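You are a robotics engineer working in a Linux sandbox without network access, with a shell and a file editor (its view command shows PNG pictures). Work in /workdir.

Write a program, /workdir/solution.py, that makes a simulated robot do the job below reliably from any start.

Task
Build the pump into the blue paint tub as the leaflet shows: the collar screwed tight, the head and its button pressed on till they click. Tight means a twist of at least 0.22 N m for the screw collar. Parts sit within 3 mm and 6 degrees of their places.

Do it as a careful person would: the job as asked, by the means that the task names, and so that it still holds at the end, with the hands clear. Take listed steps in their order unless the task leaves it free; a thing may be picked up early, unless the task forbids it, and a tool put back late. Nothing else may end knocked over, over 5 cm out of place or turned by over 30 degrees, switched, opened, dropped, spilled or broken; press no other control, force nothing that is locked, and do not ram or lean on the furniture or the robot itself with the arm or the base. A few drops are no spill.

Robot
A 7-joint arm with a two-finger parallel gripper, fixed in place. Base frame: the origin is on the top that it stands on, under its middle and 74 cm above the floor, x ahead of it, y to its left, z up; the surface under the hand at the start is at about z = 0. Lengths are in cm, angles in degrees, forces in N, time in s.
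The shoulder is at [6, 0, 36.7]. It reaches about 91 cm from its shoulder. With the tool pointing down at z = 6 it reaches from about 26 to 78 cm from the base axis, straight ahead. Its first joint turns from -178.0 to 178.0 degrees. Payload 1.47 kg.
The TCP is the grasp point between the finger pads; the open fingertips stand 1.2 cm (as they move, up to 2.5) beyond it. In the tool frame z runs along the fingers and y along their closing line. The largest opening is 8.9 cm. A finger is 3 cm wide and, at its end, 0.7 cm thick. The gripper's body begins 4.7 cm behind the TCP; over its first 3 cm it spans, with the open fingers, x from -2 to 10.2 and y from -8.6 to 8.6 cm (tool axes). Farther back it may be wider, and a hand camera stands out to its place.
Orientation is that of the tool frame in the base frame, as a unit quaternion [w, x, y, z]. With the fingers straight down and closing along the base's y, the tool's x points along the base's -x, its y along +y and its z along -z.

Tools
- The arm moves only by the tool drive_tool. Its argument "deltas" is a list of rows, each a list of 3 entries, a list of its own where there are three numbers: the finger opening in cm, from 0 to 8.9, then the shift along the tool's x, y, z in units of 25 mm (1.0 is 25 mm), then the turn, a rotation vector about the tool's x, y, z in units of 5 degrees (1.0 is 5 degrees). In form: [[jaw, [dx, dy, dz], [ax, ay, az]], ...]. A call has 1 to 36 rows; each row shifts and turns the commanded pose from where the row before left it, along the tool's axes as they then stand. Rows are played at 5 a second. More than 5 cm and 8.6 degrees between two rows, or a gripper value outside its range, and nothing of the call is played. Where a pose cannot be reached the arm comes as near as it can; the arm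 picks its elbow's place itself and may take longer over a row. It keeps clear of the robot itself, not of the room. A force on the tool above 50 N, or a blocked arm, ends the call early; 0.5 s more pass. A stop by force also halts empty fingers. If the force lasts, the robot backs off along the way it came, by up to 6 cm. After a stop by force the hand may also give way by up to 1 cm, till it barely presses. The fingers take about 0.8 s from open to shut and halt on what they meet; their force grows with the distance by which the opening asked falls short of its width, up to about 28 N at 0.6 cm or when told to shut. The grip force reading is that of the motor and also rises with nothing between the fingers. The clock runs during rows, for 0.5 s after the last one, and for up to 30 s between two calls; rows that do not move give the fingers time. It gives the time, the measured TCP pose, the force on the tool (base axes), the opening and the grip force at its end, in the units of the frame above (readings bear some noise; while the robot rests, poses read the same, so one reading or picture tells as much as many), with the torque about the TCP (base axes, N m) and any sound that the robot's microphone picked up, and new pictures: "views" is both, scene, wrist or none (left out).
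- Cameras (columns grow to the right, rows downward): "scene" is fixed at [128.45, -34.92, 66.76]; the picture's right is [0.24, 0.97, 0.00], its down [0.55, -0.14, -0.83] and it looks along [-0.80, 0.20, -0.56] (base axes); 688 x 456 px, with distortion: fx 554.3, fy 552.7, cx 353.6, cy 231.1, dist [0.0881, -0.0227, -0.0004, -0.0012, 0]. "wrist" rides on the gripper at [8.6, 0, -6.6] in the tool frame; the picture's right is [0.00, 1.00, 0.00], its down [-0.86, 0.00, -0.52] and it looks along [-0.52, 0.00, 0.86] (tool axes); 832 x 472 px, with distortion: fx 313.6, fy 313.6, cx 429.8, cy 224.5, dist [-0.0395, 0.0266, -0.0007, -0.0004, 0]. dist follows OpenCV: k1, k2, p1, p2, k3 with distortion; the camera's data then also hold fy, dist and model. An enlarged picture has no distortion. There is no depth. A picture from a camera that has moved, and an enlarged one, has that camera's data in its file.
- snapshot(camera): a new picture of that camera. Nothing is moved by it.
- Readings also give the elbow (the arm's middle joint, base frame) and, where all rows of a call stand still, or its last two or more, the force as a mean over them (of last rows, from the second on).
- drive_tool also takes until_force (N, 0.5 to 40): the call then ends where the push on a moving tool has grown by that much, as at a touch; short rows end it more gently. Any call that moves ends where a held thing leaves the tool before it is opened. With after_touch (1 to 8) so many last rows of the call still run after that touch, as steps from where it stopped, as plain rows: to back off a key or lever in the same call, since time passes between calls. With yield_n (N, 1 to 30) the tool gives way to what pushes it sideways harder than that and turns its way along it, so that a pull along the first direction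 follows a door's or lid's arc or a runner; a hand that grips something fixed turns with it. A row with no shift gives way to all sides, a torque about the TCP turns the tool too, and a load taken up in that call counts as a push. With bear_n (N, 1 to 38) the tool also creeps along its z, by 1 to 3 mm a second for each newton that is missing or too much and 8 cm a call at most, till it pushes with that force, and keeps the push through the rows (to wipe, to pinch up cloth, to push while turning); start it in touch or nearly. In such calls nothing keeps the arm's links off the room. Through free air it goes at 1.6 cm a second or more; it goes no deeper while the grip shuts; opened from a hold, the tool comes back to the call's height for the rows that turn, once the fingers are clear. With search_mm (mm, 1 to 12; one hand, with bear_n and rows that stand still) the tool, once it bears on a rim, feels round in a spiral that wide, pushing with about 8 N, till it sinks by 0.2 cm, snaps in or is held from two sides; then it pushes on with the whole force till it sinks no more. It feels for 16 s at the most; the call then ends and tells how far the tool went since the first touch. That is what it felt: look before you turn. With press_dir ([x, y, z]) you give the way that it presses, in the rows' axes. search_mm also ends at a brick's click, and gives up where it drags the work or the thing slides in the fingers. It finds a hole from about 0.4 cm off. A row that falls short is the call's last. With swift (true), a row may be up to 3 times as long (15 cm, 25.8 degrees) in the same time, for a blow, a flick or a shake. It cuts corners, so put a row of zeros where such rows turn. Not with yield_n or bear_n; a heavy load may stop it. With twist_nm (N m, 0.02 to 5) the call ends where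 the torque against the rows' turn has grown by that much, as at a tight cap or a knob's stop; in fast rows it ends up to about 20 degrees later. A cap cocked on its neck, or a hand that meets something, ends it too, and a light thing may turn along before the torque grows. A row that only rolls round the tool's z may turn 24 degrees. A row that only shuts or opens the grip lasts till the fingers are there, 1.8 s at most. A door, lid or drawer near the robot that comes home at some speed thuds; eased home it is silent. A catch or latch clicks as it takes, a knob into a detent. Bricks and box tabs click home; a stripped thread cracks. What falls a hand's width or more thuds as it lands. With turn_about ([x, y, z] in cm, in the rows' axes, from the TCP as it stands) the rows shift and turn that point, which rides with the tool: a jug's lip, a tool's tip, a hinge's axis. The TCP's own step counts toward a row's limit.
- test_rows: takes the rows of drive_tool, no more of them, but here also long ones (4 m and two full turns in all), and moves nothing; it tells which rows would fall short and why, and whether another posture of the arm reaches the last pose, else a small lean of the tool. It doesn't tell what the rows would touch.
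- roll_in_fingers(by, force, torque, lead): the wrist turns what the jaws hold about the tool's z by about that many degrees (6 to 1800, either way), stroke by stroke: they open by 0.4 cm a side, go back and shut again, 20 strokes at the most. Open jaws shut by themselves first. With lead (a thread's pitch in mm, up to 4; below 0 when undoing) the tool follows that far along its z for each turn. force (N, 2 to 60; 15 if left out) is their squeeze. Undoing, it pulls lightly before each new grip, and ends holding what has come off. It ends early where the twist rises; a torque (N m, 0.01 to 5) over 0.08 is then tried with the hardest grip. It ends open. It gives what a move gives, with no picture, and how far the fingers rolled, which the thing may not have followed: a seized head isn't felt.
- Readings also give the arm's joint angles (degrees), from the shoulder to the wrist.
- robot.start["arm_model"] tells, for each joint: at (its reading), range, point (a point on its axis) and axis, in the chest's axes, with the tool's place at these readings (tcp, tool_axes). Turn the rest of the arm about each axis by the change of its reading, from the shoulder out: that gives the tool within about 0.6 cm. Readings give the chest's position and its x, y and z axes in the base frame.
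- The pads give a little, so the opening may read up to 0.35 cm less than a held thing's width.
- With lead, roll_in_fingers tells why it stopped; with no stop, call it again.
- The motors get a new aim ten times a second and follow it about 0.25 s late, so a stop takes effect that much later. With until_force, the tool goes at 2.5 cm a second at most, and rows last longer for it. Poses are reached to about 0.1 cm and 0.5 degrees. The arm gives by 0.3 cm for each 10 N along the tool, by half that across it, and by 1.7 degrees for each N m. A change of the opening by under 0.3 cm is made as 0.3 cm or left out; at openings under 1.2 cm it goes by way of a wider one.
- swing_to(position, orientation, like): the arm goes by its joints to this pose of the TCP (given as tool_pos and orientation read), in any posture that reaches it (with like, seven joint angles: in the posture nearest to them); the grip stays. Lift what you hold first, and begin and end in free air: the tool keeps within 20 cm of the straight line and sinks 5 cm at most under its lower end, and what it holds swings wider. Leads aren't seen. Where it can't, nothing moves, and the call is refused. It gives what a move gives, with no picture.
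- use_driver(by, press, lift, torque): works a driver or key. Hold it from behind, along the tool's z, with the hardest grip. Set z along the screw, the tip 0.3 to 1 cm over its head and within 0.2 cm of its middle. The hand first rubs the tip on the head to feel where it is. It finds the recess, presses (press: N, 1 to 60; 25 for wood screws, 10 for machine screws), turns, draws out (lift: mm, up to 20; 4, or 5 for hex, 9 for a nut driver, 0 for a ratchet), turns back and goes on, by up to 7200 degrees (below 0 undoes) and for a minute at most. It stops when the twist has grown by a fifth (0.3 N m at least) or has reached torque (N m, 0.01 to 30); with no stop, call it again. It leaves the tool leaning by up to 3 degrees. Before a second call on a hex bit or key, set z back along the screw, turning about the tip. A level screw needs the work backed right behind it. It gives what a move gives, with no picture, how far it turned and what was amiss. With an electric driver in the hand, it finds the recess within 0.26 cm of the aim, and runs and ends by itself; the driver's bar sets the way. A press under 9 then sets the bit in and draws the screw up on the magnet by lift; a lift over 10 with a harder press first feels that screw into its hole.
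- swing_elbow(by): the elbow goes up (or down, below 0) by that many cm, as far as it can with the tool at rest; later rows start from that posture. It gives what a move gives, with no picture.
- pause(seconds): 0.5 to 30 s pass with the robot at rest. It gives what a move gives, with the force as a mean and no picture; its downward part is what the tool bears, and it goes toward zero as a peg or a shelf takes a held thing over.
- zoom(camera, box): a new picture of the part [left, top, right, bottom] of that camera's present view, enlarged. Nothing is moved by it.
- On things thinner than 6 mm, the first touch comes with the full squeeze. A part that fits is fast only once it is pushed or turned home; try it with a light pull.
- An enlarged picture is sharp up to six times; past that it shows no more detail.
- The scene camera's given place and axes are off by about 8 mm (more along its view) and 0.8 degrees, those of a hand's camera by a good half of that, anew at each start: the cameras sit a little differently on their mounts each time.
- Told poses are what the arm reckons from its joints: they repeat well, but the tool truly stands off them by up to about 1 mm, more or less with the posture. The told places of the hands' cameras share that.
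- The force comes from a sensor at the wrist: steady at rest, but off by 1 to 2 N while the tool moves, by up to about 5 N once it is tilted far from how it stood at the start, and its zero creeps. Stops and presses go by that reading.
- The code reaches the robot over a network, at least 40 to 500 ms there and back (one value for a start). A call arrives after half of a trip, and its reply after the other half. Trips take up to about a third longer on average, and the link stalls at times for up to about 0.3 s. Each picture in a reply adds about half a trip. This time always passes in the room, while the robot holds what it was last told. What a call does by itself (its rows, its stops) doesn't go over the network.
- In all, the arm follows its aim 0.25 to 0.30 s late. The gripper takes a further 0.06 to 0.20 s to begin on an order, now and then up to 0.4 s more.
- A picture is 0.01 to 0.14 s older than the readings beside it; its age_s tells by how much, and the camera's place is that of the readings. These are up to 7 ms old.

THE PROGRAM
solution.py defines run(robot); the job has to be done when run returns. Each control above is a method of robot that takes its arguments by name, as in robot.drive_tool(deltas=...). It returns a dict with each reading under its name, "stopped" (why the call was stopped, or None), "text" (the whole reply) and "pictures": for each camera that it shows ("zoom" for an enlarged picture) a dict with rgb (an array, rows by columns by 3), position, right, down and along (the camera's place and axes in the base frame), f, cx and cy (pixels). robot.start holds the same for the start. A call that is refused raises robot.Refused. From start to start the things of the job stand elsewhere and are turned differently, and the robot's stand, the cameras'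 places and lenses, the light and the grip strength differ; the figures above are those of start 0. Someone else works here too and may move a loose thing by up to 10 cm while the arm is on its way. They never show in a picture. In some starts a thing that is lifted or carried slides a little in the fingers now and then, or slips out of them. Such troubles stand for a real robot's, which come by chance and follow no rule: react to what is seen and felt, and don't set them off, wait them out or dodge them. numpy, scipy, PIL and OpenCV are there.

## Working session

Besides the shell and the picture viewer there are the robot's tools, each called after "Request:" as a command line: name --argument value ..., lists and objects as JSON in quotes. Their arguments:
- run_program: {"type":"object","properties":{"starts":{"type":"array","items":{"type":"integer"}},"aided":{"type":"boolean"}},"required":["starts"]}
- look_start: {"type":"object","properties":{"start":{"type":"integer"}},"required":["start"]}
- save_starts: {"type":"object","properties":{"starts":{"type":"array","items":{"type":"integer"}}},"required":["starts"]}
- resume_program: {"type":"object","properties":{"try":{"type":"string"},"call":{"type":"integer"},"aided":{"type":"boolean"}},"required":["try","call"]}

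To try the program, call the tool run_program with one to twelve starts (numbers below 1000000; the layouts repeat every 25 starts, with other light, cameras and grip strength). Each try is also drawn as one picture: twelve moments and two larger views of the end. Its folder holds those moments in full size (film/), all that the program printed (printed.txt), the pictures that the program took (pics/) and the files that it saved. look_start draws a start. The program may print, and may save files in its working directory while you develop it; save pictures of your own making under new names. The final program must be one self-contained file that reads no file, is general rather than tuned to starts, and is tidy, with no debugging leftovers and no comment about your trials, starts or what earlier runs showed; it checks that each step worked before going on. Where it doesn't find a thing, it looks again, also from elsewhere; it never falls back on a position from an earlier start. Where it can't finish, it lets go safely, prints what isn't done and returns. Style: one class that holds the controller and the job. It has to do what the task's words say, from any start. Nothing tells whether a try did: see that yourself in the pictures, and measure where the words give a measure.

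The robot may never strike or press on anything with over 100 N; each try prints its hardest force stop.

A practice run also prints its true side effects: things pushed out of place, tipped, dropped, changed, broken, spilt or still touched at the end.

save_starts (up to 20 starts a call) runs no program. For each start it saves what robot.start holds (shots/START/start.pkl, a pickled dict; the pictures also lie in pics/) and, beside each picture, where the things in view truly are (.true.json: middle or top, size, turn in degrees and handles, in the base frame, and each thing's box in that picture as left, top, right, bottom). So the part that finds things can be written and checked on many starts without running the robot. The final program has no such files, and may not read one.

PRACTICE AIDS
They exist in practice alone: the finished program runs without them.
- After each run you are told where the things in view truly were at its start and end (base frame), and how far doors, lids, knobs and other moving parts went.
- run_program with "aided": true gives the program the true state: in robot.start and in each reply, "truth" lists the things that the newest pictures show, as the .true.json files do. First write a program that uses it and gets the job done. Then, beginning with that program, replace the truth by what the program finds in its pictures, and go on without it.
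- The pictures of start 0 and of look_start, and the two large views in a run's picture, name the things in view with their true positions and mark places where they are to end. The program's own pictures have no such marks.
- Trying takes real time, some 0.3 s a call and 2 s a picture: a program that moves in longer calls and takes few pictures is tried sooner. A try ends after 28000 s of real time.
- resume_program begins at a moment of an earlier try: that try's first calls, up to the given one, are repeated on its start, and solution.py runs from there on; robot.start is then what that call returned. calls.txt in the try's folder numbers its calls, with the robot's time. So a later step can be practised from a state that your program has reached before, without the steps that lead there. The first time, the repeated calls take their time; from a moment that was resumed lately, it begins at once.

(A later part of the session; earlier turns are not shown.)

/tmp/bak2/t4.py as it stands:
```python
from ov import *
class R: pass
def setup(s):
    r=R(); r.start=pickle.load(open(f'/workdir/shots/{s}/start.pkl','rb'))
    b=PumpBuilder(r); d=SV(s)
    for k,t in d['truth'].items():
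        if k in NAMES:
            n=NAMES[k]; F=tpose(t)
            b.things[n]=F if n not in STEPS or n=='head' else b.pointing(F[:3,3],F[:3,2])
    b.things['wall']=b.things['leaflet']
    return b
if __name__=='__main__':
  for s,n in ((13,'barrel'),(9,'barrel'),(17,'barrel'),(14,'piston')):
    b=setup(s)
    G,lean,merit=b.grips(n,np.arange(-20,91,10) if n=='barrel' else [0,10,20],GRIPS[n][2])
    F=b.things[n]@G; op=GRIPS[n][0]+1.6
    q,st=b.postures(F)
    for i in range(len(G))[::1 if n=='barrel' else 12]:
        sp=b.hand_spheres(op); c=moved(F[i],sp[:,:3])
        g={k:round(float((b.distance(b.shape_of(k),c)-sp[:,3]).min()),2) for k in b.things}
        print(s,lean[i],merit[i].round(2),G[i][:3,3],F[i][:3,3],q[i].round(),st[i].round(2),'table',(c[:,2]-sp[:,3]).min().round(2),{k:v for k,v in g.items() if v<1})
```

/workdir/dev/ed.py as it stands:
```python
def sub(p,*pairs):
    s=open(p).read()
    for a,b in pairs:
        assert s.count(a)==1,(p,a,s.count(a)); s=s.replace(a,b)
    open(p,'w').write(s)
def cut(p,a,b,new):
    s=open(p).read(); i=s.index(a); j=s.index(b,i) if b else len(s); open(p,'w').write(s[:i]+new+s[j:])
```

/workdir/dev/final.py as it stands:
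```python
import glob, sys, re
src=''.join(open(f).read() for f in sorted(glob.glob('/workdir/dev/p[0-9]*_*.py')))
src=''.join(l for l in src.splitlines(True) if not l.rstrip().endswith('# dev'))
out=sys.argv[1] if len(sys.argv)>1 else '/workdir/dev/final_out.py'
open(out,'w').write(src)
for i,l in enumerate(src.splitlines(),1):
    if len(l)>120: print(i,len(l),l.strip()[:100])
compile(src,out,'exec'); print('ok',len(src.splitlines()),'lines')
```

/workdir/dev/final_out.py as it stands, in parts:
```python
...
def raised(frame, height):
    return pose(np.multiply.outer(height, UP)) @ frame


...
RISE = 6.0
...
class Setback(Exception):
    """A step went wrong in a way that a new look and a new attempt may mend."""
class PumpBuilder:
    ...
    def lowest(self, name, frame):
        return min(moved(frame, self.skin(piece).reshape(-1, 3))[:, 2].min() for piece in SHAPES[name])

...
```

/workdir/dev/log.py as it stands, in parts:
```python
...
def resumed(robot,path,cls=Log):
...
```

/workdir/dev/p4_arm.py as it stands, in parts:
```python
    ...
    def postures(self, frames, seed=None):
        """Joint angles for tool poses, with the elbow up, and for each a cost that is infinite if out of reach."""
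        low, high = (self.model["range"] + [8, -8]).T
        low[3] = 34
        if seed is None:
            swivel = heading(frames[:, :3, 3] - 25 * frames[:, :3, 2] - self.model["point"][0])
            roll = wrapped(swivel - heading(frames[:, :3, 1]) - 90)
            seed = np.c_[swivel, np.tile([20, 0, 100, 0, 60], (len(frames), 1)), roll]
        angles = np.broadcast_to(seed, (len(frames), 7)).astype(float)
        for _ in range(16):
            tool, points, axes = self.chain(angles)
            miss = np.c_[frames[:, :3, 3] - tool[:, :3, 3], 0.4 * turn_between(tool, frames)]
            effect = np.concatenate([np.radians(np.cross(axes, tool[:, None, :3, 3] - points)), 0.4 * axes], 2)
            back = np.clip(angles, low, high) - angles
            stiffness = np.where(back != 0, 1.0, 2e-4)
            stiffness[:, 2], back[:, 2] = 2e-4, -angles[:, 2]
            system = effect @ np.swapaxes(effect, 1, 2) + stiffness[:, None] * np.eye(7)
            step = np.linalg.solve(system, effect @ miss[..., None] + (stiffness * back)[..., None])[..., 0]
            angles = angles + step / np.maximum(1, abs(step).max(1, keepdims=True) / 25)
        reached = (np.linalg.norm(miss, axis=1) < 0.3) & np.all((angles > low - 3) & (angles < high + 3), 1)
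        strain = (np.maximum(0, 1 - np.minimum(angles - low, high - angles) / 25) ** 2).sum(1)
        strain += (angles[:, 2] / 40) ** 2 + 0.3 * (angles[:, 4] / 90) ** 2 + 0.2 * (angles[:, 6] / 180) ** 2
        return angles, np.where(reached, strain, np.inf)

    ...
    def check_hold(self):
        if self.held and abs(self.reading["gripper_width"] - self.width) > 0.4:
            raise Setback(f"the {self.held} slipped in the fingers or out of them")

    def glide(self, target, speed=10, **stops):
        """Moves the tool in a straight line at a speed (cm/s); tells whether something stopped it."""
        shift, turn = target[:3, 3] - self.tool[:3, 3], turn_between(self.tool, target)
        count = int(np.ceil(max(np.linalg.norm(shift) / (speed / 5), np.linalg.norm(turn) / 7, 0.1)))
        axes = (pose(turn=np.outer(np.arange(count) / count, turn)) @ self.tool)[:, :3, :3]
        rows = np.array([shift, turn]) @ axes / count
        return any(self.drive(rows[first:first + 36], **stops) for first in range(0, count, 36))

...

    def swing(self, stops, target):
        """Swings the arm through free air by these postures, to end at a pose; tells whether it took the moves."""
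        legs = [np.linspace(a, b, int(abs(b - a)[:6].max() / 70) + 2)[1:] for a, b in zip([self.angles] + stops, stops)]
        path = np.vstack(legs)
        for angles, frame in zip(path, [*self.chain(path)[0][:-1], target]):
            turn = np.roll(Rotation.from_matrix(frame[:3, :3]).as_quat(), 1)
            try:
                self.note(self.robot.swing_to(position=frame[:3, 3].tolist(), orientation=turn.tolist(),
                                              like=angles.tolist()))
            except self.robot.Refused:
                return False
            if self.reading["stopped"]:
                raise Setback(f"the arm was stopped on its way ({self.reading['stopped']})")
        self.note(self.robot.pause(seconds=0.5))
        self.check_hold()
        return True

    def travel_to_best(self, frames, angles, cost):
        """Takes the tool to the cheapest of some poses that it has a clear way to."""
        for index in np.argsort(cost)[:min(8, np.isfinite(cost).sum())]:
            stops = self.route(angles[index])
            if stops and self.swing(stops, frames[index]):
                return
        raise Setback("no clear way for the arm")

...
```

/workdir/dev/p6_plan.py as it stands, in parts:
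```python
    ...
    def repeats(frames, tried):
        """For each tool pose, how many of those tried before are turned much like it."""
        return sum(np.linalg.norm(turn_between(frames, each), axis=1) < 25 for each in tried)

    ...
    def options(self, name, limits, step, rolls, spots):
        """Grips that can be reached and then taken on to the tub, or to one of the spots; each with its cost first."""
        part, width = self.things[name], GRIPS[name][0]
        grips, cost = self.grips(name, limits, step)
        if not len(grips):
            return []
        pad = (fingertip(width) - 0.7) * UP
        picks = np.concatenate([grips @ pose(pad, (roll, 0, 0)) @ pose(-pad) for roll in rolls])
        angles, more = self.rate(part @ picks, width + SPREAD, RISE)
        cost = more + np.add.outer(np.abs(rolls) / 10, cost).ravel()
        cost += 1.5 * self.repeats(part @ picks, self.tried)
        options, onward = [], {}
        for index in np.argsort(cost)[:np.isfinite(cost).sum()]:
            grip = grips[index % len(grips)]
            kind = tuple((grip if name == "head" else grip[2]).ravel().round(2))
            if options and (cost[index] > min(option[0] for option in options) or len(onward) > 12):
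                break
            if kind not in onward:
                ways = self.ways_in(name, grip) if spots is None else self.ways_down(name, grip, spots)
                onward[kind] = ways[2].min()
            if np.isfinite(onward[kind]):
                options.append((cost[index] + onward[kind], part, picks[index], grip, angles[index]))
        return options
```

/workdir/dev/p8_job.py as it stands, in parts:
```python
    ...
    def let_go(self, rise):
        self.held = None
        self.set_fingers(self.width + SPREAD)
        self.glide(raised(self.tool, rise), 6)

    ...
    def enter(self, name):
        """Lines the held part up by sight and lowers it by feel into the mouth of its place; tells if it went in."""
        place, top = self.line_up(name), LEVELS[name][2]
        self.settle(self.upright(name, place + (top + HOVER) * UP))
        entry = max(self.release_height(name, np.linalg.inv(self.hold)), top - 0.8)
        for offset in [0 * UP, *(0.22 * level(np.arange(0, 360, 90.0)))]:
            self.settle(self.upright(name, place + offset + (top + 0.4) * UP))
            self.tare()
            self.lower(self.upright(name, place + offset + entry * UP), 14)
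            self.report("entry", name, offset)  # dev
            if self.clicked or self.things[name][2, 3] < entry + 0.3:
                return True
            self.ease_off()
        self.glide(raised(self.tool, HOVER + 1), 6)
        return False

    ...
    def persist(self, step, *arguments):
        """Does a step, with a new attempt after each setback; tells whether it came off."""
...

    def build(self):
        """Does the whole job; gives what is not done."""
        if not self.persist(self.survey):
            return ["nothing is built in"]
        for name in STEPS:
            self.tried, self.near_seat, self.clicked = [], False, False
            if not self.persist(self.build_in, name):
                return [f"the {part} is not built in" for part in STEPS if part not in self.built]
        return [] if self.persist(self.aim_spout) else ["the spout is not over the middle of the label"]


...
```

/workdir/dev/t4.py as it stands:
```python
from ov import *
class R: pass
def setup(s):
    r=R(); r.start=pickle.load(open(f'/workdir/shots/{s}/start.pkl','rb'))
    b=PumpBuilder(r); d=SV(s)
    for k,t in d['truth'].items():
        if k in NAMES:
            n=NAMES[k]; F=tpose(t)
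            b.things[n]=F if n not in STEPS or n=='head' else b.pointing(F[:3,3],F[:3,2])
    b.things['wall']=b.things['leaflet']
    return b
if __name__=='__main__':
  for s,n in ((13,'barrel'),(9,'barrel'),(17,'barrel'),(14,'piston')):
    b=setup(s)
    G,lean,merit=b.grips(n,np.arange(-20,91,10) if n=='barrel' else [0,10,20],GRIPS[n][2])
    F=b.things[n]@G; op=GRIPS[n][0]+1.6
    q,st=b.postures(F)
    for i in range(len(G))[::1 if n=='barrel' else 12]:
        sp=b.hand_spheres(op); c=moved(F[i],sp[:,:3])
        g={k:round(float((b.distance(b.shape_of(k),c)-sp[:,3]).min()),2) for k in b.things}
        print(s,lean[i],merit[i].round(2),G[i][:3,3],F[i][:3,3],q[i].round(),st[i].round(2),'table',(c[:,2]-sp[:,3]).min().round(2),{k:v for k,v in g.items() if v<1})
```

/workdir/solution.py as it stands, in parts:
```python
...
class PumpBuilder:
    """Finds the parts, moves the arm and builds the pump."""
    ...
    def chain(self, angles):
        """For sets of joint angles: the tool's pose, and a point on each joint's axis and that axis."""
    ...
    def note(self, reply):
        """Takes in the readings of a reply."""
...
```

```bash
cd /workdir && ls runs/022_start25 | head; grep -m6 swing runs/022_start25/calls.txt; head -12 runs/022_start25/calls.txt; ls runs/022_start25/pics | head -5
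```

```text
calls.txt
film
film.png
pics
printed.txt
solution.py
2 3.0 s swing_to
5 5.9 s swing_to
8 10.5 s swing_to
11 13.6 s swing_to
14 17.3 s swing_to
18 21.9 s swing_to
1 0.1 s zoom
2 3.0 s swing_to
3 4.0 s pause
4 4.1 s zoom
5 5.9 s swing_to
6 7.0 s pause
7 7.0 s zoom
8 10.5 s swing_to
9 11.6 s pause
10 11.6 s zoom
11 13.6 s swing_to
12 14.7 s pause
000_scene.json
000_scene.png
000_wrist.json
000_wrist.png
001_zoom.json
```

```bash
cd /workdir && cat > dev/pr1.py <<'E'
from log import *
def run(robot):
    b=PumpBuilder(robot); rg=np.random.default_rng(1); rec=[]
    def go(q):
        F=b.chain(np.array([q],float))[0][0]; turn=np.roll(Rotation.from_matrix(F[:3,:3]).as_quat(),1); a=b.angles.copy()
        try: b.note(robot.swing_to(position=F[:3,3].tolist(),orientation=turn.tolist(),like=list(map(float,q)))); ok=True
        except robot.Refused as e: ok=False
        rec.append((a,np.array(q,float),ok,b.angles.copy()))
        return ok
    # layout 0: the tub is on the right; stay on the left
    base=[35,20,0,104,0,60,0]
    go([10,-10,0,110,0,70,100]); go(base)
    for j5,j6 in ((0,60),(17,87),(0,100),(-60,100),(0,120),(0,20),(0,-30)):
        for a,c in ((-166,0),(0,166),(-160,160),(-80,80)):
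            q=base[:4]+[j5,j6,a]
            ok0=go(q[:6]+[(b.angles[6]+a)/2]) and go(q)
            ok=go(q[:6]+[c])
            print(j5,j6,a,c,ok0,ok,b.angles.round())
    for q0,q1 in (([33,46,6,104,17,87,-166],[31,51,0,81,1,83,1]),([33,36,6,104,17,87,-166],[31,41,0,81,1,83,1])):
        go(base); go(base[:6]+[-90]); ok0=go(q0); ok=go(q1); print('case',ok0,ok,b.angles.round())
        if not ok:
            for k in np.linspace(0,1,7)[1:]:
                print('  sub',k,go(np.array(q0)+k*(np.array(q1)-q0)),b.angles.round(),b.tool[:3,3].round())
    go(base)
    pickle.dump(rec,open('rec.pkl','wb'))
E
echo "import sys; sys.path.insert(0,'/workdir/dev'); from pr1 import run" > solution.py
```

```text
(no output)
```

Request:
run_program --starts '[0]' --aided true

```text
start 0: the program ran to its end; ended at 324 s after 95 calls; force stops 0; side effects: none; picture: runs/023_start0/film.png
truly, at the start (base frame, cm): blue paint tub middle [40.7, -32.8, 7.5], turned -64.0 degrees; pump barrel middle [60.8, -30.5, 1.9], turned 139.0 degrees; valve ball middle [76.6, -27.6, 0.7], turned -174.0 degrees; pump spring middle [34.3, 1.8, 1.0], turned 162.0 degrees; pump piston middle [39.6, -50.4, 4.3], turned -101.0 degrees; guide bush middle [48.3, -11.6, 1.0], turned -126.0 degrees; lock sleeve middle [39.3, 4.3, 1.3], turned -55.0 degrees; screw collar middle [58.2, -23.1, 1.5], turned -138.0 degrees; pump head middle [22.8, -18.1, 5.6], turned -107.0 degrees; blue button middle [58.9, -52.4, 0.9], turned -86.0 degrees; leaflet middle [15.8, -37.1, 13.3], turned 137.0 degrees; peg rack middle [28.2, -11.4, 2.7], turned 163.0 degrees
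truly, at the end (base frame, cm): blue paint tub middle [40.7, -32.8, 7.5], turned -64.0 degrees; pump barrel middle [60.8, -30.5, 1.9], turned 139.0 degrees; valve ball middle [76.6, -27.6, 0.7], turned -174.0 degrees; pump spring middle [34.3, 1.8, 1.0], turned 162.0 degrees; pump piston middle [39.6, -50.4, 4.3], turned -101.0 degrees; guide bush middle [48.3, -11.6, 1.0], turned -126.0 degrees; lock sleeve middle [39.3, 4.3, 1.3], turned -55.0 degrees; screw collar middle [58.2, -23.1, 1.5], turned -138.0 degrees; pump head middle [22.8, -18.1, 5.6], turned -107.0 degrees; blue button middle [58.9, -52.4, 0.9], turned -86.0 degrees
0 60 -166 0 True True [ 34.  20.   1. 104.  -0.  60.   0.]
0 60 0 166 True True [ 37.  20.  -3. 104.   1.  60. 165.]
0 60 -160 160 True True [ 37.  20.  -2. 104.   1.  60. 159.]
0 60 -80 80 True True [ 35.  20.   0. 104.   0.  60.  80.]
17 87 -166 0 True True [ 36.  20.  -2. 104.  18.  87.  -0.]
17 87 0 166 True True [ 36.  20.  -2. 104.  17.  87. 166.]
17 87 -160 160 True True [ 35.  20.  -0. 104.  17.  87. 160.]
17 87 -80 80 True True [ 36.  20.  -1. 104.  18.  87.  80.]
0 100 -166 0 True True [ 35.  20.   0. 104.  -0. 100.   0.]
0 100 0 166 True True [ 37.  20.  -2. 104.   0. 100. 165.]
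0 100 -160 160 True True [ 36.  20.  -1. 104.   0. 100. 160.]
0 100 -80 80 True True [ 36.  20.  -1. 104.   0. 100.  80.]
-60 100 -166 0 True True [ 37.  20.  -2. 104. -60.  99.  -0.]
-60 100 0 166 True True [ 37.  20.  -2. 104. -60. 100. 166.]
-60 100 -160 160 True True [ 36.  20.  -2. 104. -60.  99. 160.]
-60 100 -80 80 True True [ 38.  20.  -3. 104. -59.  99.  80.]
0 120 -166 0 True True [ 35.  20.   0. 104.  -0. 120.   0.]
0 120 0 166 True True [ 36.  20.  -1. 104.   0. 120. 166.]
0 120 -160 160 True True [ 36.  20.  -2. 104.   0. 120. 159.]
0 120 -80 80 True True [ 36.  20.  -1. 104.   0. 120.  80.]
0 20 -166 0 True True [ 36.  20.  -1. 104.   1.  20.  -1.]
0 20 0 166 True True [ 37.  20.  -2. 104.   2.  20. 165.]
0 20 -160 160 True True [ 36.  20.  -2. 104.   1.  20. 159.]
0 20 -80 80 True True [ 37.  20.  -2. 104.   2.  20.  78.]
0 -30 -166 0 True True [ 34.  20.   2. 104.   0. -30.  -1.]
0 -30 0 166 True True [ 30.  20.   8. 104.   4. -30. 160.]
0 -30 -160 160 True True [ 30.  20.   6. 104.   2. -30. 156.]
0 -30 -80 80 True True [ 34.  20.   2. 104.   2. -30.  78.]
case True True [31. 51. -0. 81.  1. 83.  1.]
case True True [31. 41.  0. 81.  1. 83.  1.]
```

```bash
cd /workdir && sed -n 380,392p runs/021_start29/calls.txt; ls runs/021_start29/v056*; cat > dev/pr2.py <<'E'
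from log import *
def run(robot):
    b=resumed(robot,'/workdir/runs/021_start29/v056_noway.pkl')
    def go(q):
        F=b.chain(np.array([q],float))[0][0]; turn=np.roll(Rotation.from_matrix(F[:3,:3]).as_quat(),1); a=b.angles.copy()
        try: b.note(robot.swing_to(position=F[:3,3].tolist(),orientation=turn.tolist(),like=list(map(float,q)))); ok=True
        except robot.Refused as e: ok=str(e)
        print(a.round(),'->',np.round(q),F[:3,3].round(),ok,b.angles.round(),b.reading['gripper_width'])
        return ok is True
    q0=b.angles.copy(); q1=np.array([1,51,0,81,1,83,1.])
    for k in (1,.9,.75,.5,.25):
        if go(q0+k*(q1-q0)): go(q0)
    up=np.array([0,-15,0,0,0,0,0])
    go(q0+up)
    for k in (1,.9,.75,.5,.25):
        if go(q0+up+k*(q1-q0)): go(q0+up)
    for j in (0,90,160):
        q=q0+up; q[6]=j
        if go(q): go(q0+up)
E
echo "import sys; sys.path.insert(0,'/workdir/dev'); from pr2 import run" > solution.py
```

```text
380 520.3 s swing_to
381 521.4 s pause
382 521.5 s zoom
383 522.8 s drive_tool
384 525.2 s drive_tool
385 526.1 s drive_tool
386 527.3 s drive_tool
387 528.7 s drive_tool
388 531.2 s drive_tool
389 536.7 s zoom
390 536.9 s zoom
391 541.3 s zoom
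392 541.5 s zoom
runs/021_start29/v056_noway.pkl
runs/021_start29/v056_noway_goals.pkl
```

Request:
resume_program --try "021_start29" --call 388 --aided true

```text
start 29: the program ran to its end; ended at 596 s after 25 calls; force stops 0; side effects: pp bush is still touched; picture: runs/024_start29/film.png
truly, at the start (base frame, cm): blue paint tub middle [42.3, 31.6, 7.5], turned -7.0 degrees; pump barrel middle [29.7, 32.1, 1.5], turned -178.0 degrees; valve ball middle [12.5, 30.1, 0.7], turned 166.0 degrees; pump spring middle [53.2, 21.8, 2.0], turned 41.0 degrees; pump piston middle [29.5, 15.4, 4.3], turned -104.0 degrees; guide bush middle [43.7, 19.8, 1.0], turned -93.0 degrees; lock sleeve middle [76.1, 23.4, 1.3], turned 138.0 degrees; screw collar middle [10.6, 36.0, 1.5], turned -159.0 degrees; pump head middle [70.1, 34.2, 5.6], turned 93.0 degrees; blue button middle [33.0, 43.0, 0.9], turned -143.0 degrees; well rack middle [23.0, 31.0, 2.4], turned 0.0 degrees; leaflet middle [43.0, 57.7, 13.3], turned 0.0 degrees
truly, at the end (base frame, cm): blue paint tub middle [42.3, 31.6, 7.5], turned -7.0 degrees; pump barrel middle [42.3, 31.7, 8.5], turned -68.0 degrees; pump piston middle [42.3, 31.8, 16.8], turned 167.0 degrees; guide bush middle [43.2, 13.5, 16.1], turned -30.0 degrees; lock sleeve middle [76.1, 23.4, 1.3], turned 138.0 degrees; screw collar middle [10.6, 36.0, 1.5], turned -159.0 degrees; pump head middle [70.1, 34.2, 5.6], turned 93.0 degrees; blue button middle [33.0, 43.0, 0.9], turned -143.0 degrees; peg rack middle [67.3, 26.0, 2.7], turned 3.0 degrees; well rack middle [23.0, 31.0, 2.4], turned 0.0 degrees; leaflet middle [43.0, 57.7, 13.3], turned 0.0 degrees
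.   98.   12.   86. -124.] 3.61
[   2.   48.    5.   98.   12.   86. -124.] -> [   3.   46.    6.  104.   17.   87. -166.] [38. 13.  9.] True [   2.   47.    7.  104.   16.   87. -165.] 3.61
[   2.   47.    7.  104.   16.   87. -165.] -> [   3.   32.    6.  104.   17.   87. -166.] [44. 13. 18.] True [   1.   32.    8.  104.   16.   87. -165.] 3.61
[   1.   32.    8.  104.   16.   87. -165.] -> [ 1. 36.  0. 81.  1. 83.  1.] [60.  1. 23.] True [ 2. 36. -1. 81.  2. 83.  1.] 3.61
[ 2. 36. -1. 81.  2. 83.  1.] -> [   3.   32.    6.  104.   17.   87. -166.] [44. 13. 18.] True [   2.   32.    7.  104.   16.   87. -165.] 3.61
[   2.   32.    7.  104.   16.   87. -165.] -> [  1.  36.   1.  83.   3.  83. -16.] [59.  3. 22.] True [  2.  36.  -0.  83.   3.  83. -16.] 3.61
[  2.  36.  -0.  83.   3.  83. -16.] -> [   3.   32.    6.  104.   17.   87. -166.] [44. 13. 18.] True [   2.   32.    7.  103.   16.   88. -165.] 3.61
[   2.   32.    7.  103.   16.   88. -165.] -> [  2.  35.   1.  87.   5.  84. -41.] [56.  5. 21.] True [  2.  35.   1.  87.   5.  84. -41.] 3.61
[  2.  35.   1.  87.   5.  84. -41.] -> [   3.   32.    6.  104.   17.   87. -166.] [44. 13. 18.] True [   2.   32.    7.  104.   16.   87. -165.] 3.61
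[   2.   32.    7.  104.   16.   87. -165.] -> [  2.  34.   3.  92.   9.  85. -82.] [52.  8. 20.] True [  3.  34.   2.  92.   9.  85. -82.] 3.61
[  3.  34.   2.  92.   9.  85. -82.] -> [   3.   32.    6.  104.   17.   87. -166.] [44. 13. 18.] True [   2.   32.    7.  103.   16.   87. -165.] 3.61
[   2.   32.    7.  103.   16.   87. -165.] -> [   3.   33.    4.   98.   13.   86. -124.] [48. 11. 19.] True [   2.   33.    5.   98.   12.   86. -124.] 3.61
[   2.   33.    5.   98.   12.   86. -124.] -> [   3.   32.    6.  104.   17.   87. -166.] [44. 13. 18.] True [   2.   32.    6.  103.   16.   87. -165.] 3.61
[   2.   32.    6.  103.   16.   87. -165.] -> [  3.  32.   6. 104.  17.  87.   0.] [44. 13. 18.] True [  3.  31.   6. 104.  17.  87.   0.] 3.61
[  3.  31.   6. 104.  17.  87.   0.] -> [   3.   32.    6.  104.   17.   87. -166.] [44. 13. 18.] True [   2.   32.    7.  104.   16.   87. -165.] 3.61
[   2.   32.    7.  104.   16.   87. -165.] -> [  3.  32.   6. 104.  17.  87.  90.] [44. 13. 18.] it found no way there; nothing moved [   2.   32.    7.  104.   16.   87. -165.] 3.61
[   2.   32.    7.  104.   16.   87. -165.] -> [  3.  32.   6. 104.  17.  87. 160.] [44. 13. 18.] it found no way there; nothing moved [   2.   32.    7.  104.   16.   87. -165.] 3.61
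```

```bash
cd /workdir && head -12 runs/024_start29/printed.txt
```

```text
[   3.   46.    6.  104.   17.   87. -166.] -> [ 1. 51.  0. 81.  1. 83.  1.] [55.  1.  9.] it found no way there; nothing moved [   3.   46.    6.  104.   17.   87. -166.] 3.61
[   3.   46.    6.  104.   17.   87. -166.] -> [  1.  51.   1.  83.   3.  83. -16.] [53.  3.  9.] True [  2.  50.  -0.  83.   3.  83. -16.] 3.61
[  2.  50.  -0.  83.   3.  83. -16.] -> [   3.   46.    6.  104.   17.   87. -166.] [38. 13.  9.] True [   2.   47.    6.  103.   16.   87. -165.] 3.61
[   2.   47.    6.  103.   16.   87. -165.] -> [  2.  50.   1.  87.   5.  84. -41.] [51.  4.  8.] True [  2.  50.   1.  87.   5.  84. -41.] 3.61
[  2.  50.   1.  87.   5.  84. -41.] -> [   3.   46.    6.  104.   17.   87. -166.] [38. 13.  9.] True [   2.   47.    7.  103.   16.   87. -165.] 3.61
[   2.   47.    7.  103.   16.   87. -165.] -> [  2.  49.   3.  92.   9.  85. -82.] [46.  8.  8.] True [  1.  49.   4.  92.   8.  85. -82.] 3.61
[  1.  49.   4.  92.   8.  85. -82.] -> [   3.   46.    6.  104.   17.   87. -166.] [38. 13.  9.] True [   2.   47.    6.  104.   16.   87. -165.] 3.61
[   2.   47.    6.  104.   16.   87. -165.] -> [   3.   48.    4.   98.   13.   86. -124.] [42. 10.  8.] True [   2.   48.    5.   98.   12.   86. -124.] 3.61
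[   2.   48.    5.   98.   12.   86. -124.] -> [   3.   46.    6.  104.   17.   87. -166.] [38. 13.  9.] True [   2.   47.    7.  104.   16.   87. -165.] 3.61
[   2.   47.    7.  104.   16.   87. -165.] -> [   3.   32.    6.  104.   17.   87. -166.] [44. 13. 18.] True [   1.   32.    8.  104.   16.   87. -165.] 3.61
[   1.   32.    8.  104.   16.   87. -165.] -> [ 1. 36.  0. 81.  1. 83.  1.] [60.  1. 23.] True [ 2. 36. -1. 81.  2. 83.  1.] 3.61
[ 2. 36. -1. 81.  2. 83.  1.] -> [   3.   32.    6.  104.   17.   87. -166.] [44. 13. 18.] True [   2.   32.    7.  104.   16.   87. -165.] 3.61
```

```bash
cd /workdir; grep -n -B8 'stuck on' runs/021_*/log.txt runs/019_*/log.txt runs/018_*/log.txt | cut -c1-260 | head -70
```

```text
runs/021_start37/log.txt-57-[210|326|415|v27] locate spring 0.95 ['0.75@88', '0.74@93', '0.73@90'] [ 45.92 -39.34   0.93] err [-0.1   0.07 -0.1 ] lean 88/90
runs/021_start37/log.txt-58-   plan spring direct  lean 40 [0.   1.87 4.51] 1.0s
runs/021_start37/log.txt-59-[216|340|428|v29] pick spring sup 0.65 d 0.13 err [-0.    0.14 -0.05] lean 86/90 tool lean 48
runs/021_start37/log.txt-60-   stack ['scene'] [-0.01  0.03] 0.79 err [0.04 0.02 0.08] lea
runs/021_start37/log.txt-61-   stack ['wrist', 'scene'] [-0.01  0.03] 0.95 err [0.04 0.02 0.08] lea
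runs/021_start37/log.txt-62-[236|367|457|v30] held spring sup ['0.62', '0.53'] err [ 0.03 -0.62 -0.57] lean 0/175 slid [0.   0.09 0.79] [ 0.  0. -0.] | barrel err [0.04 0.04 0.02] lean 0/0
runs/021_start37/log.txt-63- 20.02/3 20.00/4 19.96/6 19.96/8 19.95/10 19.95/11 19.94/15   entry [0. 0.] z 14.89 [-3.  -0.2 14.6] None
runs/021_start37/log.txt-64- 19.93/16   lowered z 14.88 want 13.50 [-3.5 -1.3 16.4] None
runs/021_start37/log.txt:65:[255|393|502|v31] !! setback: the spring stuck on its way down
--
runs/021_start39/log.txt-67-   plan spring direct  lean 80 [0.   1.89 3.56] 0.4s
runs/021_start39/log.txt-68-[246|351|451|v40] pick spring sup 0.69 d 0.61 err [-0.45 -0.01 -0.47] lean 83/109 tool lean 10
runs/021_start39/log.txt-69-   stack ['scene'] [ 0.05 -0.02] 0.64 err [0.04 0.04 0.03] lea
runs/021_start39/log.txt-70-   REFUSED swing_to it found no way there; nothing moved [14. 58. -1. 66.  2. 58. 12.] [ 65.   7.   0. 126. -54. 108. 160.] [37. 17. 37.]
runs/021_start39/log.txt-71-   stack ['wrist', 'scene'] [ 0.06 -0.01] 0.81 err [0.05 0.05 0.03] lea
runs/021_start39/log.txt-72-[266|377|483|v41] held spring sup ['0.60', '0.38'] err [ 0.35 -0.26 -0.59] lean 0/26 slid [-0.   -0.01  0.  ] [-0. -0. -0.] | barrel err [ 0.05 -0.01  0.02] lean 0/0
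runs/021_start39/log.txt-73-   entry [0. 0.] z 14.75 [0.1 0.3 3.7] None
runs/021_start39/log.txt-74- 18.28/7 18.27/10 18.26/13   lowered z 14.74 want 14.07 [-0.5 -0.8 13.2] None
runs/021_start39/log.txt:75:[278|390|504|v42] !! setback: the spring stuck on its way down
--
runs/019_start27/log.txt-33-[152|238|307|v18] locate spring 1.03 ['0.77@0', '0.58@91', '0.57@91'] [51.37 37.35  0.02] err [-0.03 -0.05  0.02] lean 0/0
runs/019_start27/log.txt-34-   plan spring direct  lean 0 [0.   0.   4.11] 0.5s
runs/019_start27/log.txt-35-[156|247|316|v20] pick spring sup 0.70 d 0.11 err [ 0.07 -0.09  0.03] lean 0/0 tool lean 0
runs/019_start27/log.txt-36-   stack ['scene'] [ 0.02 -0.  ] 0.62 err [ 0.1  -0.12 -0.01] 
runs/019_start27/log.txt-37-   stack ['wrist', 'scene'] [0.15 0.06] 0.74 err [ 0.23 -0.05 -0.01] 
runs/019_start27/log.txt-38-[173|269|343|v21] held spring sup ['0.73', '0.65'] err [ 0.62 -0.12 -0.58] lean 1/0 slid [-0.65 -0.07  0.62] [-0.4  1.2 -0. ] | barrel err [-0.   -0.09 -0.07] lean 0/0
runs/019_start27/log.txt-39- 19.48/3 19.47/5 19.47/6 19.47/9 19.45/11 19.45/12 19.43/13 19.31/13   entry [0. 0.] z 14.70 [ 0.1 -2.2 13.4] None
runs/019_start27/log.txt-40- 19.30/14   lowered z 14.69 want 13.61 [ 0.9 -2.9 14.5] None
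runs/019_start27/log.txt:41:[192|295|378|v22] !! setback: the spring stuck on its way down
```

```bash
cd /workdir && cat dev/t25.py; cat dev/ed.py; grep -h 'entry' runs/019_*/log.txt runs/021_*/log.txt | cut -c1-150 | awk '{print}' | head -120
```

```text
from t4 import *
import sys
def rand(seed):
    rg=np.random.default_rng(seed); b=setup(seed%20); L=b.things['leaflet']
    names=[n for n in STEPS if n!='head']
    for n in names: b.things.pop(n,None)
    for n in names:
        while True:
            rest=b.rests(n)[0] if n!='spring' or rg.random()>.15 else b.rests(n)[1]
            F=spin(rg.uniform(0,360))@rest; c=b.centre_of(n,F)
            p=moved(L,np.array([rg.uniform(-42,43),-9.65-rg.uniform(-6,42)*(1 if rg.random()<.5 else .45),0]))[0]
            F=pose((p-c)*[1,1,0])@F
            r=np.hypot(*p[:2])
            if not 21<r<86: continue
            pts=np.vstack([moved(F,b.skin(pc,12).reshape(-1,3)) for pc in SHAPES[n]]); pts=np.vstack([pts,(pts[12:]+pts[:-12])/2]); pts[:,2]=.5
            g={m:min(b.distance(b.shape_of(m),pts+h*UP).min() for h in(0,1,3,8)) for m in b.things}
            if min(g.values())>.9 and g['leaflet']>1.5 and g['stand']>2: break
        b.things[n]=F
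    return b
def sim(s):
    b=rand(s); out=[]; b.zoom_on=lambda *a: None
    def spots():
        turns, reaches = grid(np.arange(-90, 91, 6.0), np.arange(34, 65, 5)); sp = reaches[:, None] * level(turns)
        gaps = {name: b.distance(b.shape_of(name), sp + 2 * UP) for name in b.things if name != b.held}
        room = np.min([gap - 8 * (name in ("tub", "leaflet", "wall", "stand")) for name, gap in gaps.items()], 0)
        far=-((sp-b.things['leaflet'][:3,3])@b.things['leaflet'][:3,1])
        return sp[np.argsort(-(np.minimum(room, 14)- 0.05 * abs(reaches - 48)-(far>55)*9))[:3]]
    b.free_spots=spots
    def goto(angles,target):
        b.angles=angles; b.tool=target
        if b.held: b.things[b.held]=b.tool@b.hold
        return True
    b.swing=lambda stops,target: goto(stops[-1],target)
    b.label=heading(b.things['tub'][:3,0])-90; tub=b.things['tub'][:3,3]
    def locate(n):
        c=b.centre_of(n); b.look_at(c*[1,1,0],15,38,skip=STEPS); F=b.things.pop(n)
        try: b.look_at(c,3,20+b.middle(SHAPES[n])[1],32)
        finally: b.things[n]=F
    def pick(n,F,pick,grip,ang):
        b.things[n]=F; b.opening=GRIPS[n][0]+SPREAD; b.travel(raised(b.things[n]@pick,RISE),ang); b.held=n; b.hold=np.linalg.inv(grip); b.opening=0
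        out.append('%s%.0f'%(n[:3],180-lean_of(b.tool)))
    def set_down():
        n=b.held; b.travel_to_best(*b.ways_down(n,np.linalg.inv(b.hold),spots())); F=b.things[n]; out[-1]+='R'
        rest=min(b.rests(n),key=lambda r:abs(lean_of(r)-lean_of(F))); R=spin(heading(F[:3,2])-heading(rest[:3,2]))@rest
        b.things[n]=pose((b.centre_of(n)-b.centre_of(n,R))*[1,1,0])@R; b.held=None; b.opening=GRIPS[n][0]+SPREAD
    b.locate,b.pick,b.set_down=locate,pick,set_down
    for n in STEPS:
        try:
            b.fetch(n); b.travel_to_best(*b.ways_in(n,np.linalg.inv(b.hold)))
        except Setback as e:
            F=b.things[n]; c=b.centre_of(n); L=b.things['leaflet']
            near=sorted((round(float(b.distance(b.shape_of(m),c)),1),m) for m in b.things if m!=n)[:2]
            out.append('**%s:%s r%.0f h%.0f lean%.0f %s**'%(n,str(e)[-14:],np.hypot(*c[:2]),heading(c),lean_of(F),near))
        b.held=None; b.opening=GRIPS[n][0]+SPREAD; b.things[n]=pose(tub+FASTENED.get(n,LEVELS[n][0])*UP)@spin(b.label); b.built.append(n)
        if b.path_room(b.angles[None])[0]<0: b.angles=np.r_[b.angles[0],DRAWN_IN,0]
    print(s,*[o for o in out if len(o)>5 or 'R' in o or int(o[3:])>45],flush=True)
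if __name__=='__main__':
    for s in (range(int(sys.argv[1]),int(sys.argv[2])) if sys.argv[1]!='l' else map(int,sys.argv[2:])): sim(s)
def sub(p,*pairs):
    s=open(p).read()
    for a,b in pairs:
        assert s.count(a)==1,(p,a,s.count(a)); s=s.replace(a,b)
    open(p,'w').write(s)
def cut(p,a,b,new):
    s=open(p).read(); i=s.index(a); j=s.index(b,i) if b else len(s); open(p,'w').write(s[:i]+new+s[j:])
   entry [0. 0.] z 14.16 [ 0.1  0.  -0.2] None
   entry [0. 0.] z 15.61 [-0.1 -0.1  0.1] None
 19.48/3 19.47/5 19.47/6 19.47/9 19.45/11 19.45/12 19.43/13 19.31/13   entry [0. 0.] z 14.70 [ 0.1 -2.2 13.4] None
 19.46/3 19.46/5 19.46/7 19.46/10 19.46/12 19.47/14 19.46/15   entry [0. 0.] z 15.05 [-2.9 -0.7 15. ] None
 19.44/2 19.44/4 19.43/7 19.43/10 19.43/12 19.43/14 19.43/16   entry [0.22 0.  ] z 15.02 [-3.4 -2.6 15.6] None
 19.43/3 19.43/4 19.43/7 19.43/10 19.44/12 19.42/13 19.42/15   entry [0.   0.22] z 15.01 [-2.  -1.9 14.7] None
   entry [-0.22  0.  ] z 14.58 [ 0.1 -0.1  0. ] None
   entry [0. 0.] z 14.53 [-1.2  0.9 -0.3] None
   entry [0. 0.] z 20.28 [-0.2  0.  -0.1] None
   entry [0. 0.] z 20.25 [ 0.  -0.1  0. ] None
   entry [0. 0.] z 20.30 [ 0.  -0.1 -0.1] None
 24.30/3 24.30/4 24.25/5 23.95/4   entry [0. 0.] z 20.15 [-0.3 -0.2  3.6] None
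   entry [0. 0.] z 22.73 [-0.1 -0.1  0.6] None
   entry [0. 0.] z 14.19 [ 0.4  0.3 -0.4] None
   entry [0. 0.] z 15.66 [ 0.  -0.4 -0.1] None
   entry [0. 0.] z 14.70 [-0.6 -0.4  0.2] None
   entry [0. 0.] z 14.62 [-0.5  0.7  0.2] None
   entry [0. 0.] z 20.28 [ 0.   0.2 -0.1] None
   entry [0. 0.] z 20.19 [-0.3  0.6 -0.3] None
   entry [0. 0.] z 20.19 [-0.2  0.  -0.1] None
 24.10/3 24.09/4 24.04/5 23.75/3   entry [0. 0.] z 20.29 [-0.2 -0.2  3.2] None
   entry [0. 0.] z 22.82 [-0.3  0.   2.3] None
   entry [0. 0.] z 14.13 [-0.1 -0.2  0.1] None
   entry [0. 0.] z 15.07 [ 0.1 -0.8 -0.1] None
 18.98/-0   entry [0. 0.] z 14.69 [-0.3  1.2 -0.1] None
   entry [0. 0.] z 14.70 [-0.3 -0.1 -0.1] None
   entry [0. 0.] z 20.24 [ 0.2 -0.2  0.3] None
   entry [0. 0.] z 20.23 [ 0.1  0.2 -0.3] None
   entry [0. 0.] z 20.27 [0.1 0.  0. ] None
 24.15/3 24.08/5 24.05/5 24.04/7 23.97/8 23.64/5   entry [0. 0.] z 20.28 [ 0.1 -0.1  5.3] None
   entry [0. 0.] z 22.82 [ 0.1 -0.4  1.9] None
   entry [0. 0.] z 14.14 [ 0.  -0.3  0.1] None
   entry [0. 0.] z 16.05 [ 1.2  0.6 -5. ] None
   entry [0. 0.] z 14.60 [ 0.1 -0.1 -0.1] None
   entry [0. 0.] z 14.67 [0.2 0.4 0. ] None
   entry [0. 0.] z 20.28 [0.2 0.1 0.2] None
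   entry [0. 0.] z 20.27 [ 0.  -0.3  0.1] None
   entry [0. 0.] z 20.28 [ 0.3 -0.3  0.6] None
 24.06/3 24.05/4 24.02/6 23.99/6 23.69/4   entry [0. 0.] z 20.17 [-0.3 -0.2  3.8] None
   entry [0. 0.] z 22.75 [0.2 0.2 1. ] stop
   entry [0. 0.] z 14.21 [0.  0.  0.4] None
   entry [0. 0.] z 15.68 [0.6 0.  0.4] None
   entry [0. 0.] z 14.59 [ 0.2 -0.5  0.1] None
   entry [0. 0.] z 14.65 [-0.1 -0.6  0.1] None
   entry [0. 0.] z 20.23 [0.2 0.1 0.3] None
   entry [0. 0.] z 20.25 [ 0.  -0.5 -0.3] None
   entry [0. 0.] z 20.25 [ 0.3 -0.2 -0.3] None
 24.29/3 24.26/4 24.20/5 23.94/3   entry [0. 0.] z 20.26 [ 0.1 -0.3  3.1] None
   entry [0. 0.] z 22.76 [-0.1 -0.4  1.2] None
   entry [0. 0.] z 14.11 [ 0.2  0.4 -0.1] None
   entry [0. 0.] z 15.98 [ 0.7 -0.2  0.1] None
 19.41/3 19.40/5 19.41/8 19.40/10 19.40/12 19.37/14 19.27/14   entry [0. 0.] z 14.98 [-2.7 -1.2 14.1] None
 19.34/3 19.34/4 19.35/7 19.34/10 19.34/11 19.34/13 19.34/14   entry [0.22 0.  ] z 15.05 [-2.7 -2.5 14.2] None
 19.30/2 19.29/4 19.30/7 19.29/10 19.29/12 19.29/13 19.29/15   entry [0.   0.22] z 15.00 [-2.6 -2.  14.6] None
   entry [-0.22  0.  ] z 14.75 [-1.6  1.1  1.5] stop
   entry [0. 0.] z 14.63 [ 0.1  0.  -0.1] None
   entry [0. 0.] z 20.31 [ 0.  -0.1  0.8] None
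   entry [0. 0.] z 20.23 [-0.1  0.   0.2] None
   entry [0. 0.] z 20.24 [-0.1  0.   0.2] None
 24.33/3 24.31/4 24.26/6 24.23/7 24.20/8 24.14/10   entry [0. 0.] z 20.36 [-0.8 -0.1  9.6] None
   entry [0. 0.] z 22.67 [-0.3 -0.3  1.2] None
   entry [0. 0.] z 14.22 [ 0.1  0.2 -0.1] None
   entry [0. 0.] z 15.46 [ 0.3 -0.4  0.1] None
   entry [0. 0.] z 14.62 [ 0.  -0.1  0.1] None
   entry [0. 0.] z 14.64 [ 0.  -0.2 -0.2] None
   entry [0. 0.] z 14.12 [ 0.1 -0.1 -0.1] None
   entry [0. 0.] z 15.77 [0.5 0.  0.3] None
   entry [0. 0.] z 14.73 [0.3 0.1 0.3] None
   entry [0. 0.] z 14.66 [-0.2 -0.2 -0.1] None
   entry [0. 0.] z 20.23 [0.3 0.2 0.1] None
   entry [0. 0.] z 20.21 [-0.5 -0.1  0.4] None
   entry [0. 0.] z 20.23 [ 0.  -0.5  0.5] None
   entry [0. 0.] z 14.17 [-0.2  0.   0.3] None
   entry [0. 0.] z 15.35 [-0.1  0.3 -0.2] None
 18.34/0   entry [0. 0.] z 14.65 [ 0.3 -0.7  0.1] None
   entry [0. 0.] z 14.56 [-0.1 -0.2  0.4] None
   entry [0. 0.] z 20.29 [ 0.  -0.1  0.1] None
   entry [0. 0.] z 20.22 [ 0.  -0.1  0.2] None
   entry [0. 0.] z 20.17 [-0.2 -0.2 -0.1] None
   entry [0. 0.] z 14.17 [0.3 0.  0.4] None
   entry [0. 0.] z 15.51 [ 0.   0.1 -0.1] None
 20.02/3 20.00/4 19.96/6 19.96/8 19.95/10 19.95/11 19.94/15   entry [0. 0.] z 14.89 [-3.  -0.2 14.6] None
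   entry [0. 0.] z 14.68 [ 0.2 -0.1  0. ] None
   entry [0. 0.] z 14.58 [-0.2  0.4  0.2] None
   entry [0. 0.] z 20.26 [-0.2 -0.1  0.2] None
   entry [0. 0.] z 20.22 [-0.1  0.5  0.3] None
   entry [0. 0.] z 20.26 [-0.8 -0.4 -0.6] None
   entry [0. 0.] z 14.17 [0.1 0.2 0.2] None
   entry [0. 0.] z 15.72 [ 0.2 -0.2  0.3] None
   entry [0. 0.] z 14.75 [0.1 0.3 3.7] None
   entry [0. 0.] z 14.63 [0.1 0.3 0.3] None
   entry [0. 0.] z 14.59 [ 0.3 -0.2  0.1] None
   entry [0. 0.] z 20.23 [ 0.  -0.1 -0.1] None
   entry [0. 0.] z 20.22 [ 0.2 -0.6 -0.6] None
   entry [0. 0.] z 20.19 [ 0.1 -0.1  0.4] None
```

```bash
cd /workdir && rm -rf dev/bak3 && mkdir dev/bak3 && cp dev/p[0-9]*_*.py dev/bak3/ && cd dev && python - <<'E'
from ed import *
cut('p4_arm.py','''    def swing(self, stops, target):''','''    def travel_to_best''','''    def swing(self, stops, target):
        """Swings the arm through free air by these postures, to end at a pose; tells whether it took the moves."""
        path = list(stops)
        while path:
            frame = target if len(path) == 1 else self.chain(path[0][None])[0][0]
            turn = np.roll(Rotation.from_matrix(frame[:3, :3]).as_quat(), 1)
            length, start = abs(path[0] - self.angles), self.reading
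            if length[:6].max() < 75:
                with contextlib.suppress(self.robot.Refused):
                    self.note(self.robot.swing_to(position=frame[:3, 3].tolist(), orientation=turn.tolist(),
                                                  like=path[0].tolist()))
            if self.reading is not start:
                if self.reading["stopped"]:
                    raise Setback(f"the arm was stopped on its way ({self.reading['stopped']})")
                path.pop(0)
            elif length.max() > 50:
                path.insert(0, (path[0] + self.angles) / 2)
            else:
                return False
        self.note(self.robot.pause(seconds=0.5))
        self.check_hold()
        return True

''')
sub('p4_arm.py',('''        reached = (np.linalg.norm(miss, axis=1) < 0.3) & np.all((angles > low - 3) & (angles < high + 3), 1)
''','''        reached = (np.linalg.norm(miss, axis=1) < 0.3) & np.all((angles > low - 3) & (angles < high + 3), 1)
        reached &= abs(angles[:, 2]) < 55
'''))
sub('p6_plan.py',('''        cost += 1.5 * self.repeats(part @ picks, self.tried)
''','''        repeats = self.repeats(part @ picks, self.tried)
        cost += np.where((repeats > 2) & (spots is None), np.inf, 1.5 * repeats)
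'''))
sub('p8_job.py',('''np.linalg.inv(self.hold)), top - 0.8)
''','''np.linalg.inv(self.hold)), top - (1.3 if name == "spring" else 0.8))
'''))
E
grep -n "def repeats" -A4 p6_plan.py; cat ../dev/build.py
```

```text
59:    def repeats(frames, tried):
60-        """For each tool pose, how many of those tried before are turned much like it."""
61-        return sum(np.linalg.norm(turn_between(frames, each), axis=1) < 25 for each in tried)
62-
63-    @staticmethod
import glob, os
src=''.join(open(f).read() for f in sorted(glob.glob('/workdir/dev/p[0-9]*_*.py')))
if not os.path.exists('/workdir/dev/pump.py') or open('/workdir/dev/pump.py').read()!=src: open('/workdir/dev/pump.py','w').write(src)
```

```bash
cd /workdir/dev && python - <<'E'
from ed import *
cut('p4_arm.py','''    def swing(self, stops, target):''','''    def travel_to_best''','''    def swing_once(self, frame, angles):
        """One swing by the joints to a pose and its posture; tells whether the robot took it."""
        turn = np.roll(Rotation.from_matrix(frame[:3, :3]).as_quat(), 1).tolist()
        try:
            self.note(self.robot.swing_to(position=frame[:3, 3].tolist(), orientation=turn, like=angles.tolist()))
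        except self.robot.Refused:
            return False
        if self.reading["stopped"]:
            raise Setback(f"the arm was stopped on its way ({self.reading['stopped']})")
        self.check_hold()
        return True

    def swing(self, stops, target):
        """Swings the arm through free air by these postures to a pose; tells whether it got there.

        A swing that is long, or that the robot refuses, is split in two.
        """
        path = list(stops)
        for _ in range(60):
            length = abs(path[0] - self.angles)
            frame = target if len(path) == 1 else self.chain(path[0][None])[0][0]
            if length[:6].max() < 75 and self.swing_once(frame, path[0]):
                path.pop(0)
            elif length.max() > 50:
                path.insert(0, (path[0] + self.angles) / 2)
            else:
                break
            if not path:
                self.note(self.robot.pause(seconds=0.5))
                return True
        return False

''')
sub('p8_job.py',('''    def build(self):
        """Does the whole job; gives what is not done."""
''','''    def give_up(self):
        """Where a part is still in the fingers, lowers it till it touches something and lets it go."""
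        with contextlib.suppress(Setback, self.robot.Refused):
            if self.held:
                self.glide(raised(self.tool, -self.lowest(self.held, self.things[self.held])), until_force=3)
                self.let_go(RISE)

    def build(self):
        """Does the whole job; gives what is not done."""
'''),('''            if not self.persist(self.build_in, name):
''','''            if not self.persist(self.build_in, name):
                self.give_up()
'''))
E
(OMP_NUM_THREADS=1 timeout 560 python t25.py 0 30 > /tmp/a.txt 2>&1 &  OMP_NUM_THREADS=1 timeout 560 python t25.py 30 60 > /tmp/b.txt 2>&1; wait); cat /tmp/a.txt /tmp/b.txt
```

```text
0
1 spr10R
2
3
4
5
6
7
8
9
10
11
12
13
14 bar45R
15
16 bar15R
17
18
19 bar25R
20
21
22 **button: where it lies r84 h31 lean0 [(6.1, 'peg rack'), (7.4, 'leaflet')]**
23 but60
24
25 bal50
26
27 bar35R
28 hea10R
29
30
31 **button:ay for the arm r72 h-8 lean0 [(2.4, 'tub'), (3.9, 'leaflet')]**
32 **ball: where it lies r58 h2 lean0 [(1.7, 'tub'), (4.7, 'leaflet')]** but20R
33
34
35
36
37
38 bar15R
39
40
41
42 hea10R col50
43
44
45
46
47
48
49
50
51 bar35R
52
53 hea0R
54 bar35R
55
56
57
58 **button: where it lies r84 h35 lean0 [(4.4, 'peg rack'), (5.1, 'leaflet')]**
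59 hea0R bar32R
```

```bash
cd /workdir/dev && grep -n "abs(angles\[:, 2\]) < 55" p4_arm.py && sed -i 's/abs(angles\[:, 2\]) < 55/abs(angles[:, 2]) < 155/' p4_arm.py && OMP_NUM_THREADS=1 timeout 500 python t25.py l 22 31 32 58 28 42 53 59; sed -i 's/abs(angles\[:, 2\]) < 155/abs(angles[:, 2]) < 55/' p4_arm.py; grep -n "abs(angles\[:, 2\]) <" p4_arm.py
```

```text
36:        reached &= abs(angles[:, 2]) < 55
22 **button: where it lies r84 h31 lean0 [(6.1, 'peg rack'), (7.4, 'leaflet')]**
31 **button:ay for the arm r72 h-8 lean0 [(2.4, 'tub'), (3.9, 'leaflet')]**
32 **ball: where it lies r58 h2 lean0 [(1.7, 'tub'), (4.7, 'leaflet')]** but20R
58 **button: where it lies r84 h35 lean0 [(4.4, 'peg rack'), (5.1, 'leaflet')]**
28 hea10R
42 hea10R col50
53 hea0R
59 hea0R bar32R
36:        reached &= abs(angles[:, 2]) < 55
```

```bash
cd /workdir && echo "import sys; sys.path.insert(0,'/workdir/dev'); from log import run" > solution.py && python dev/final.py
```

```text
ok 1736 lines
```

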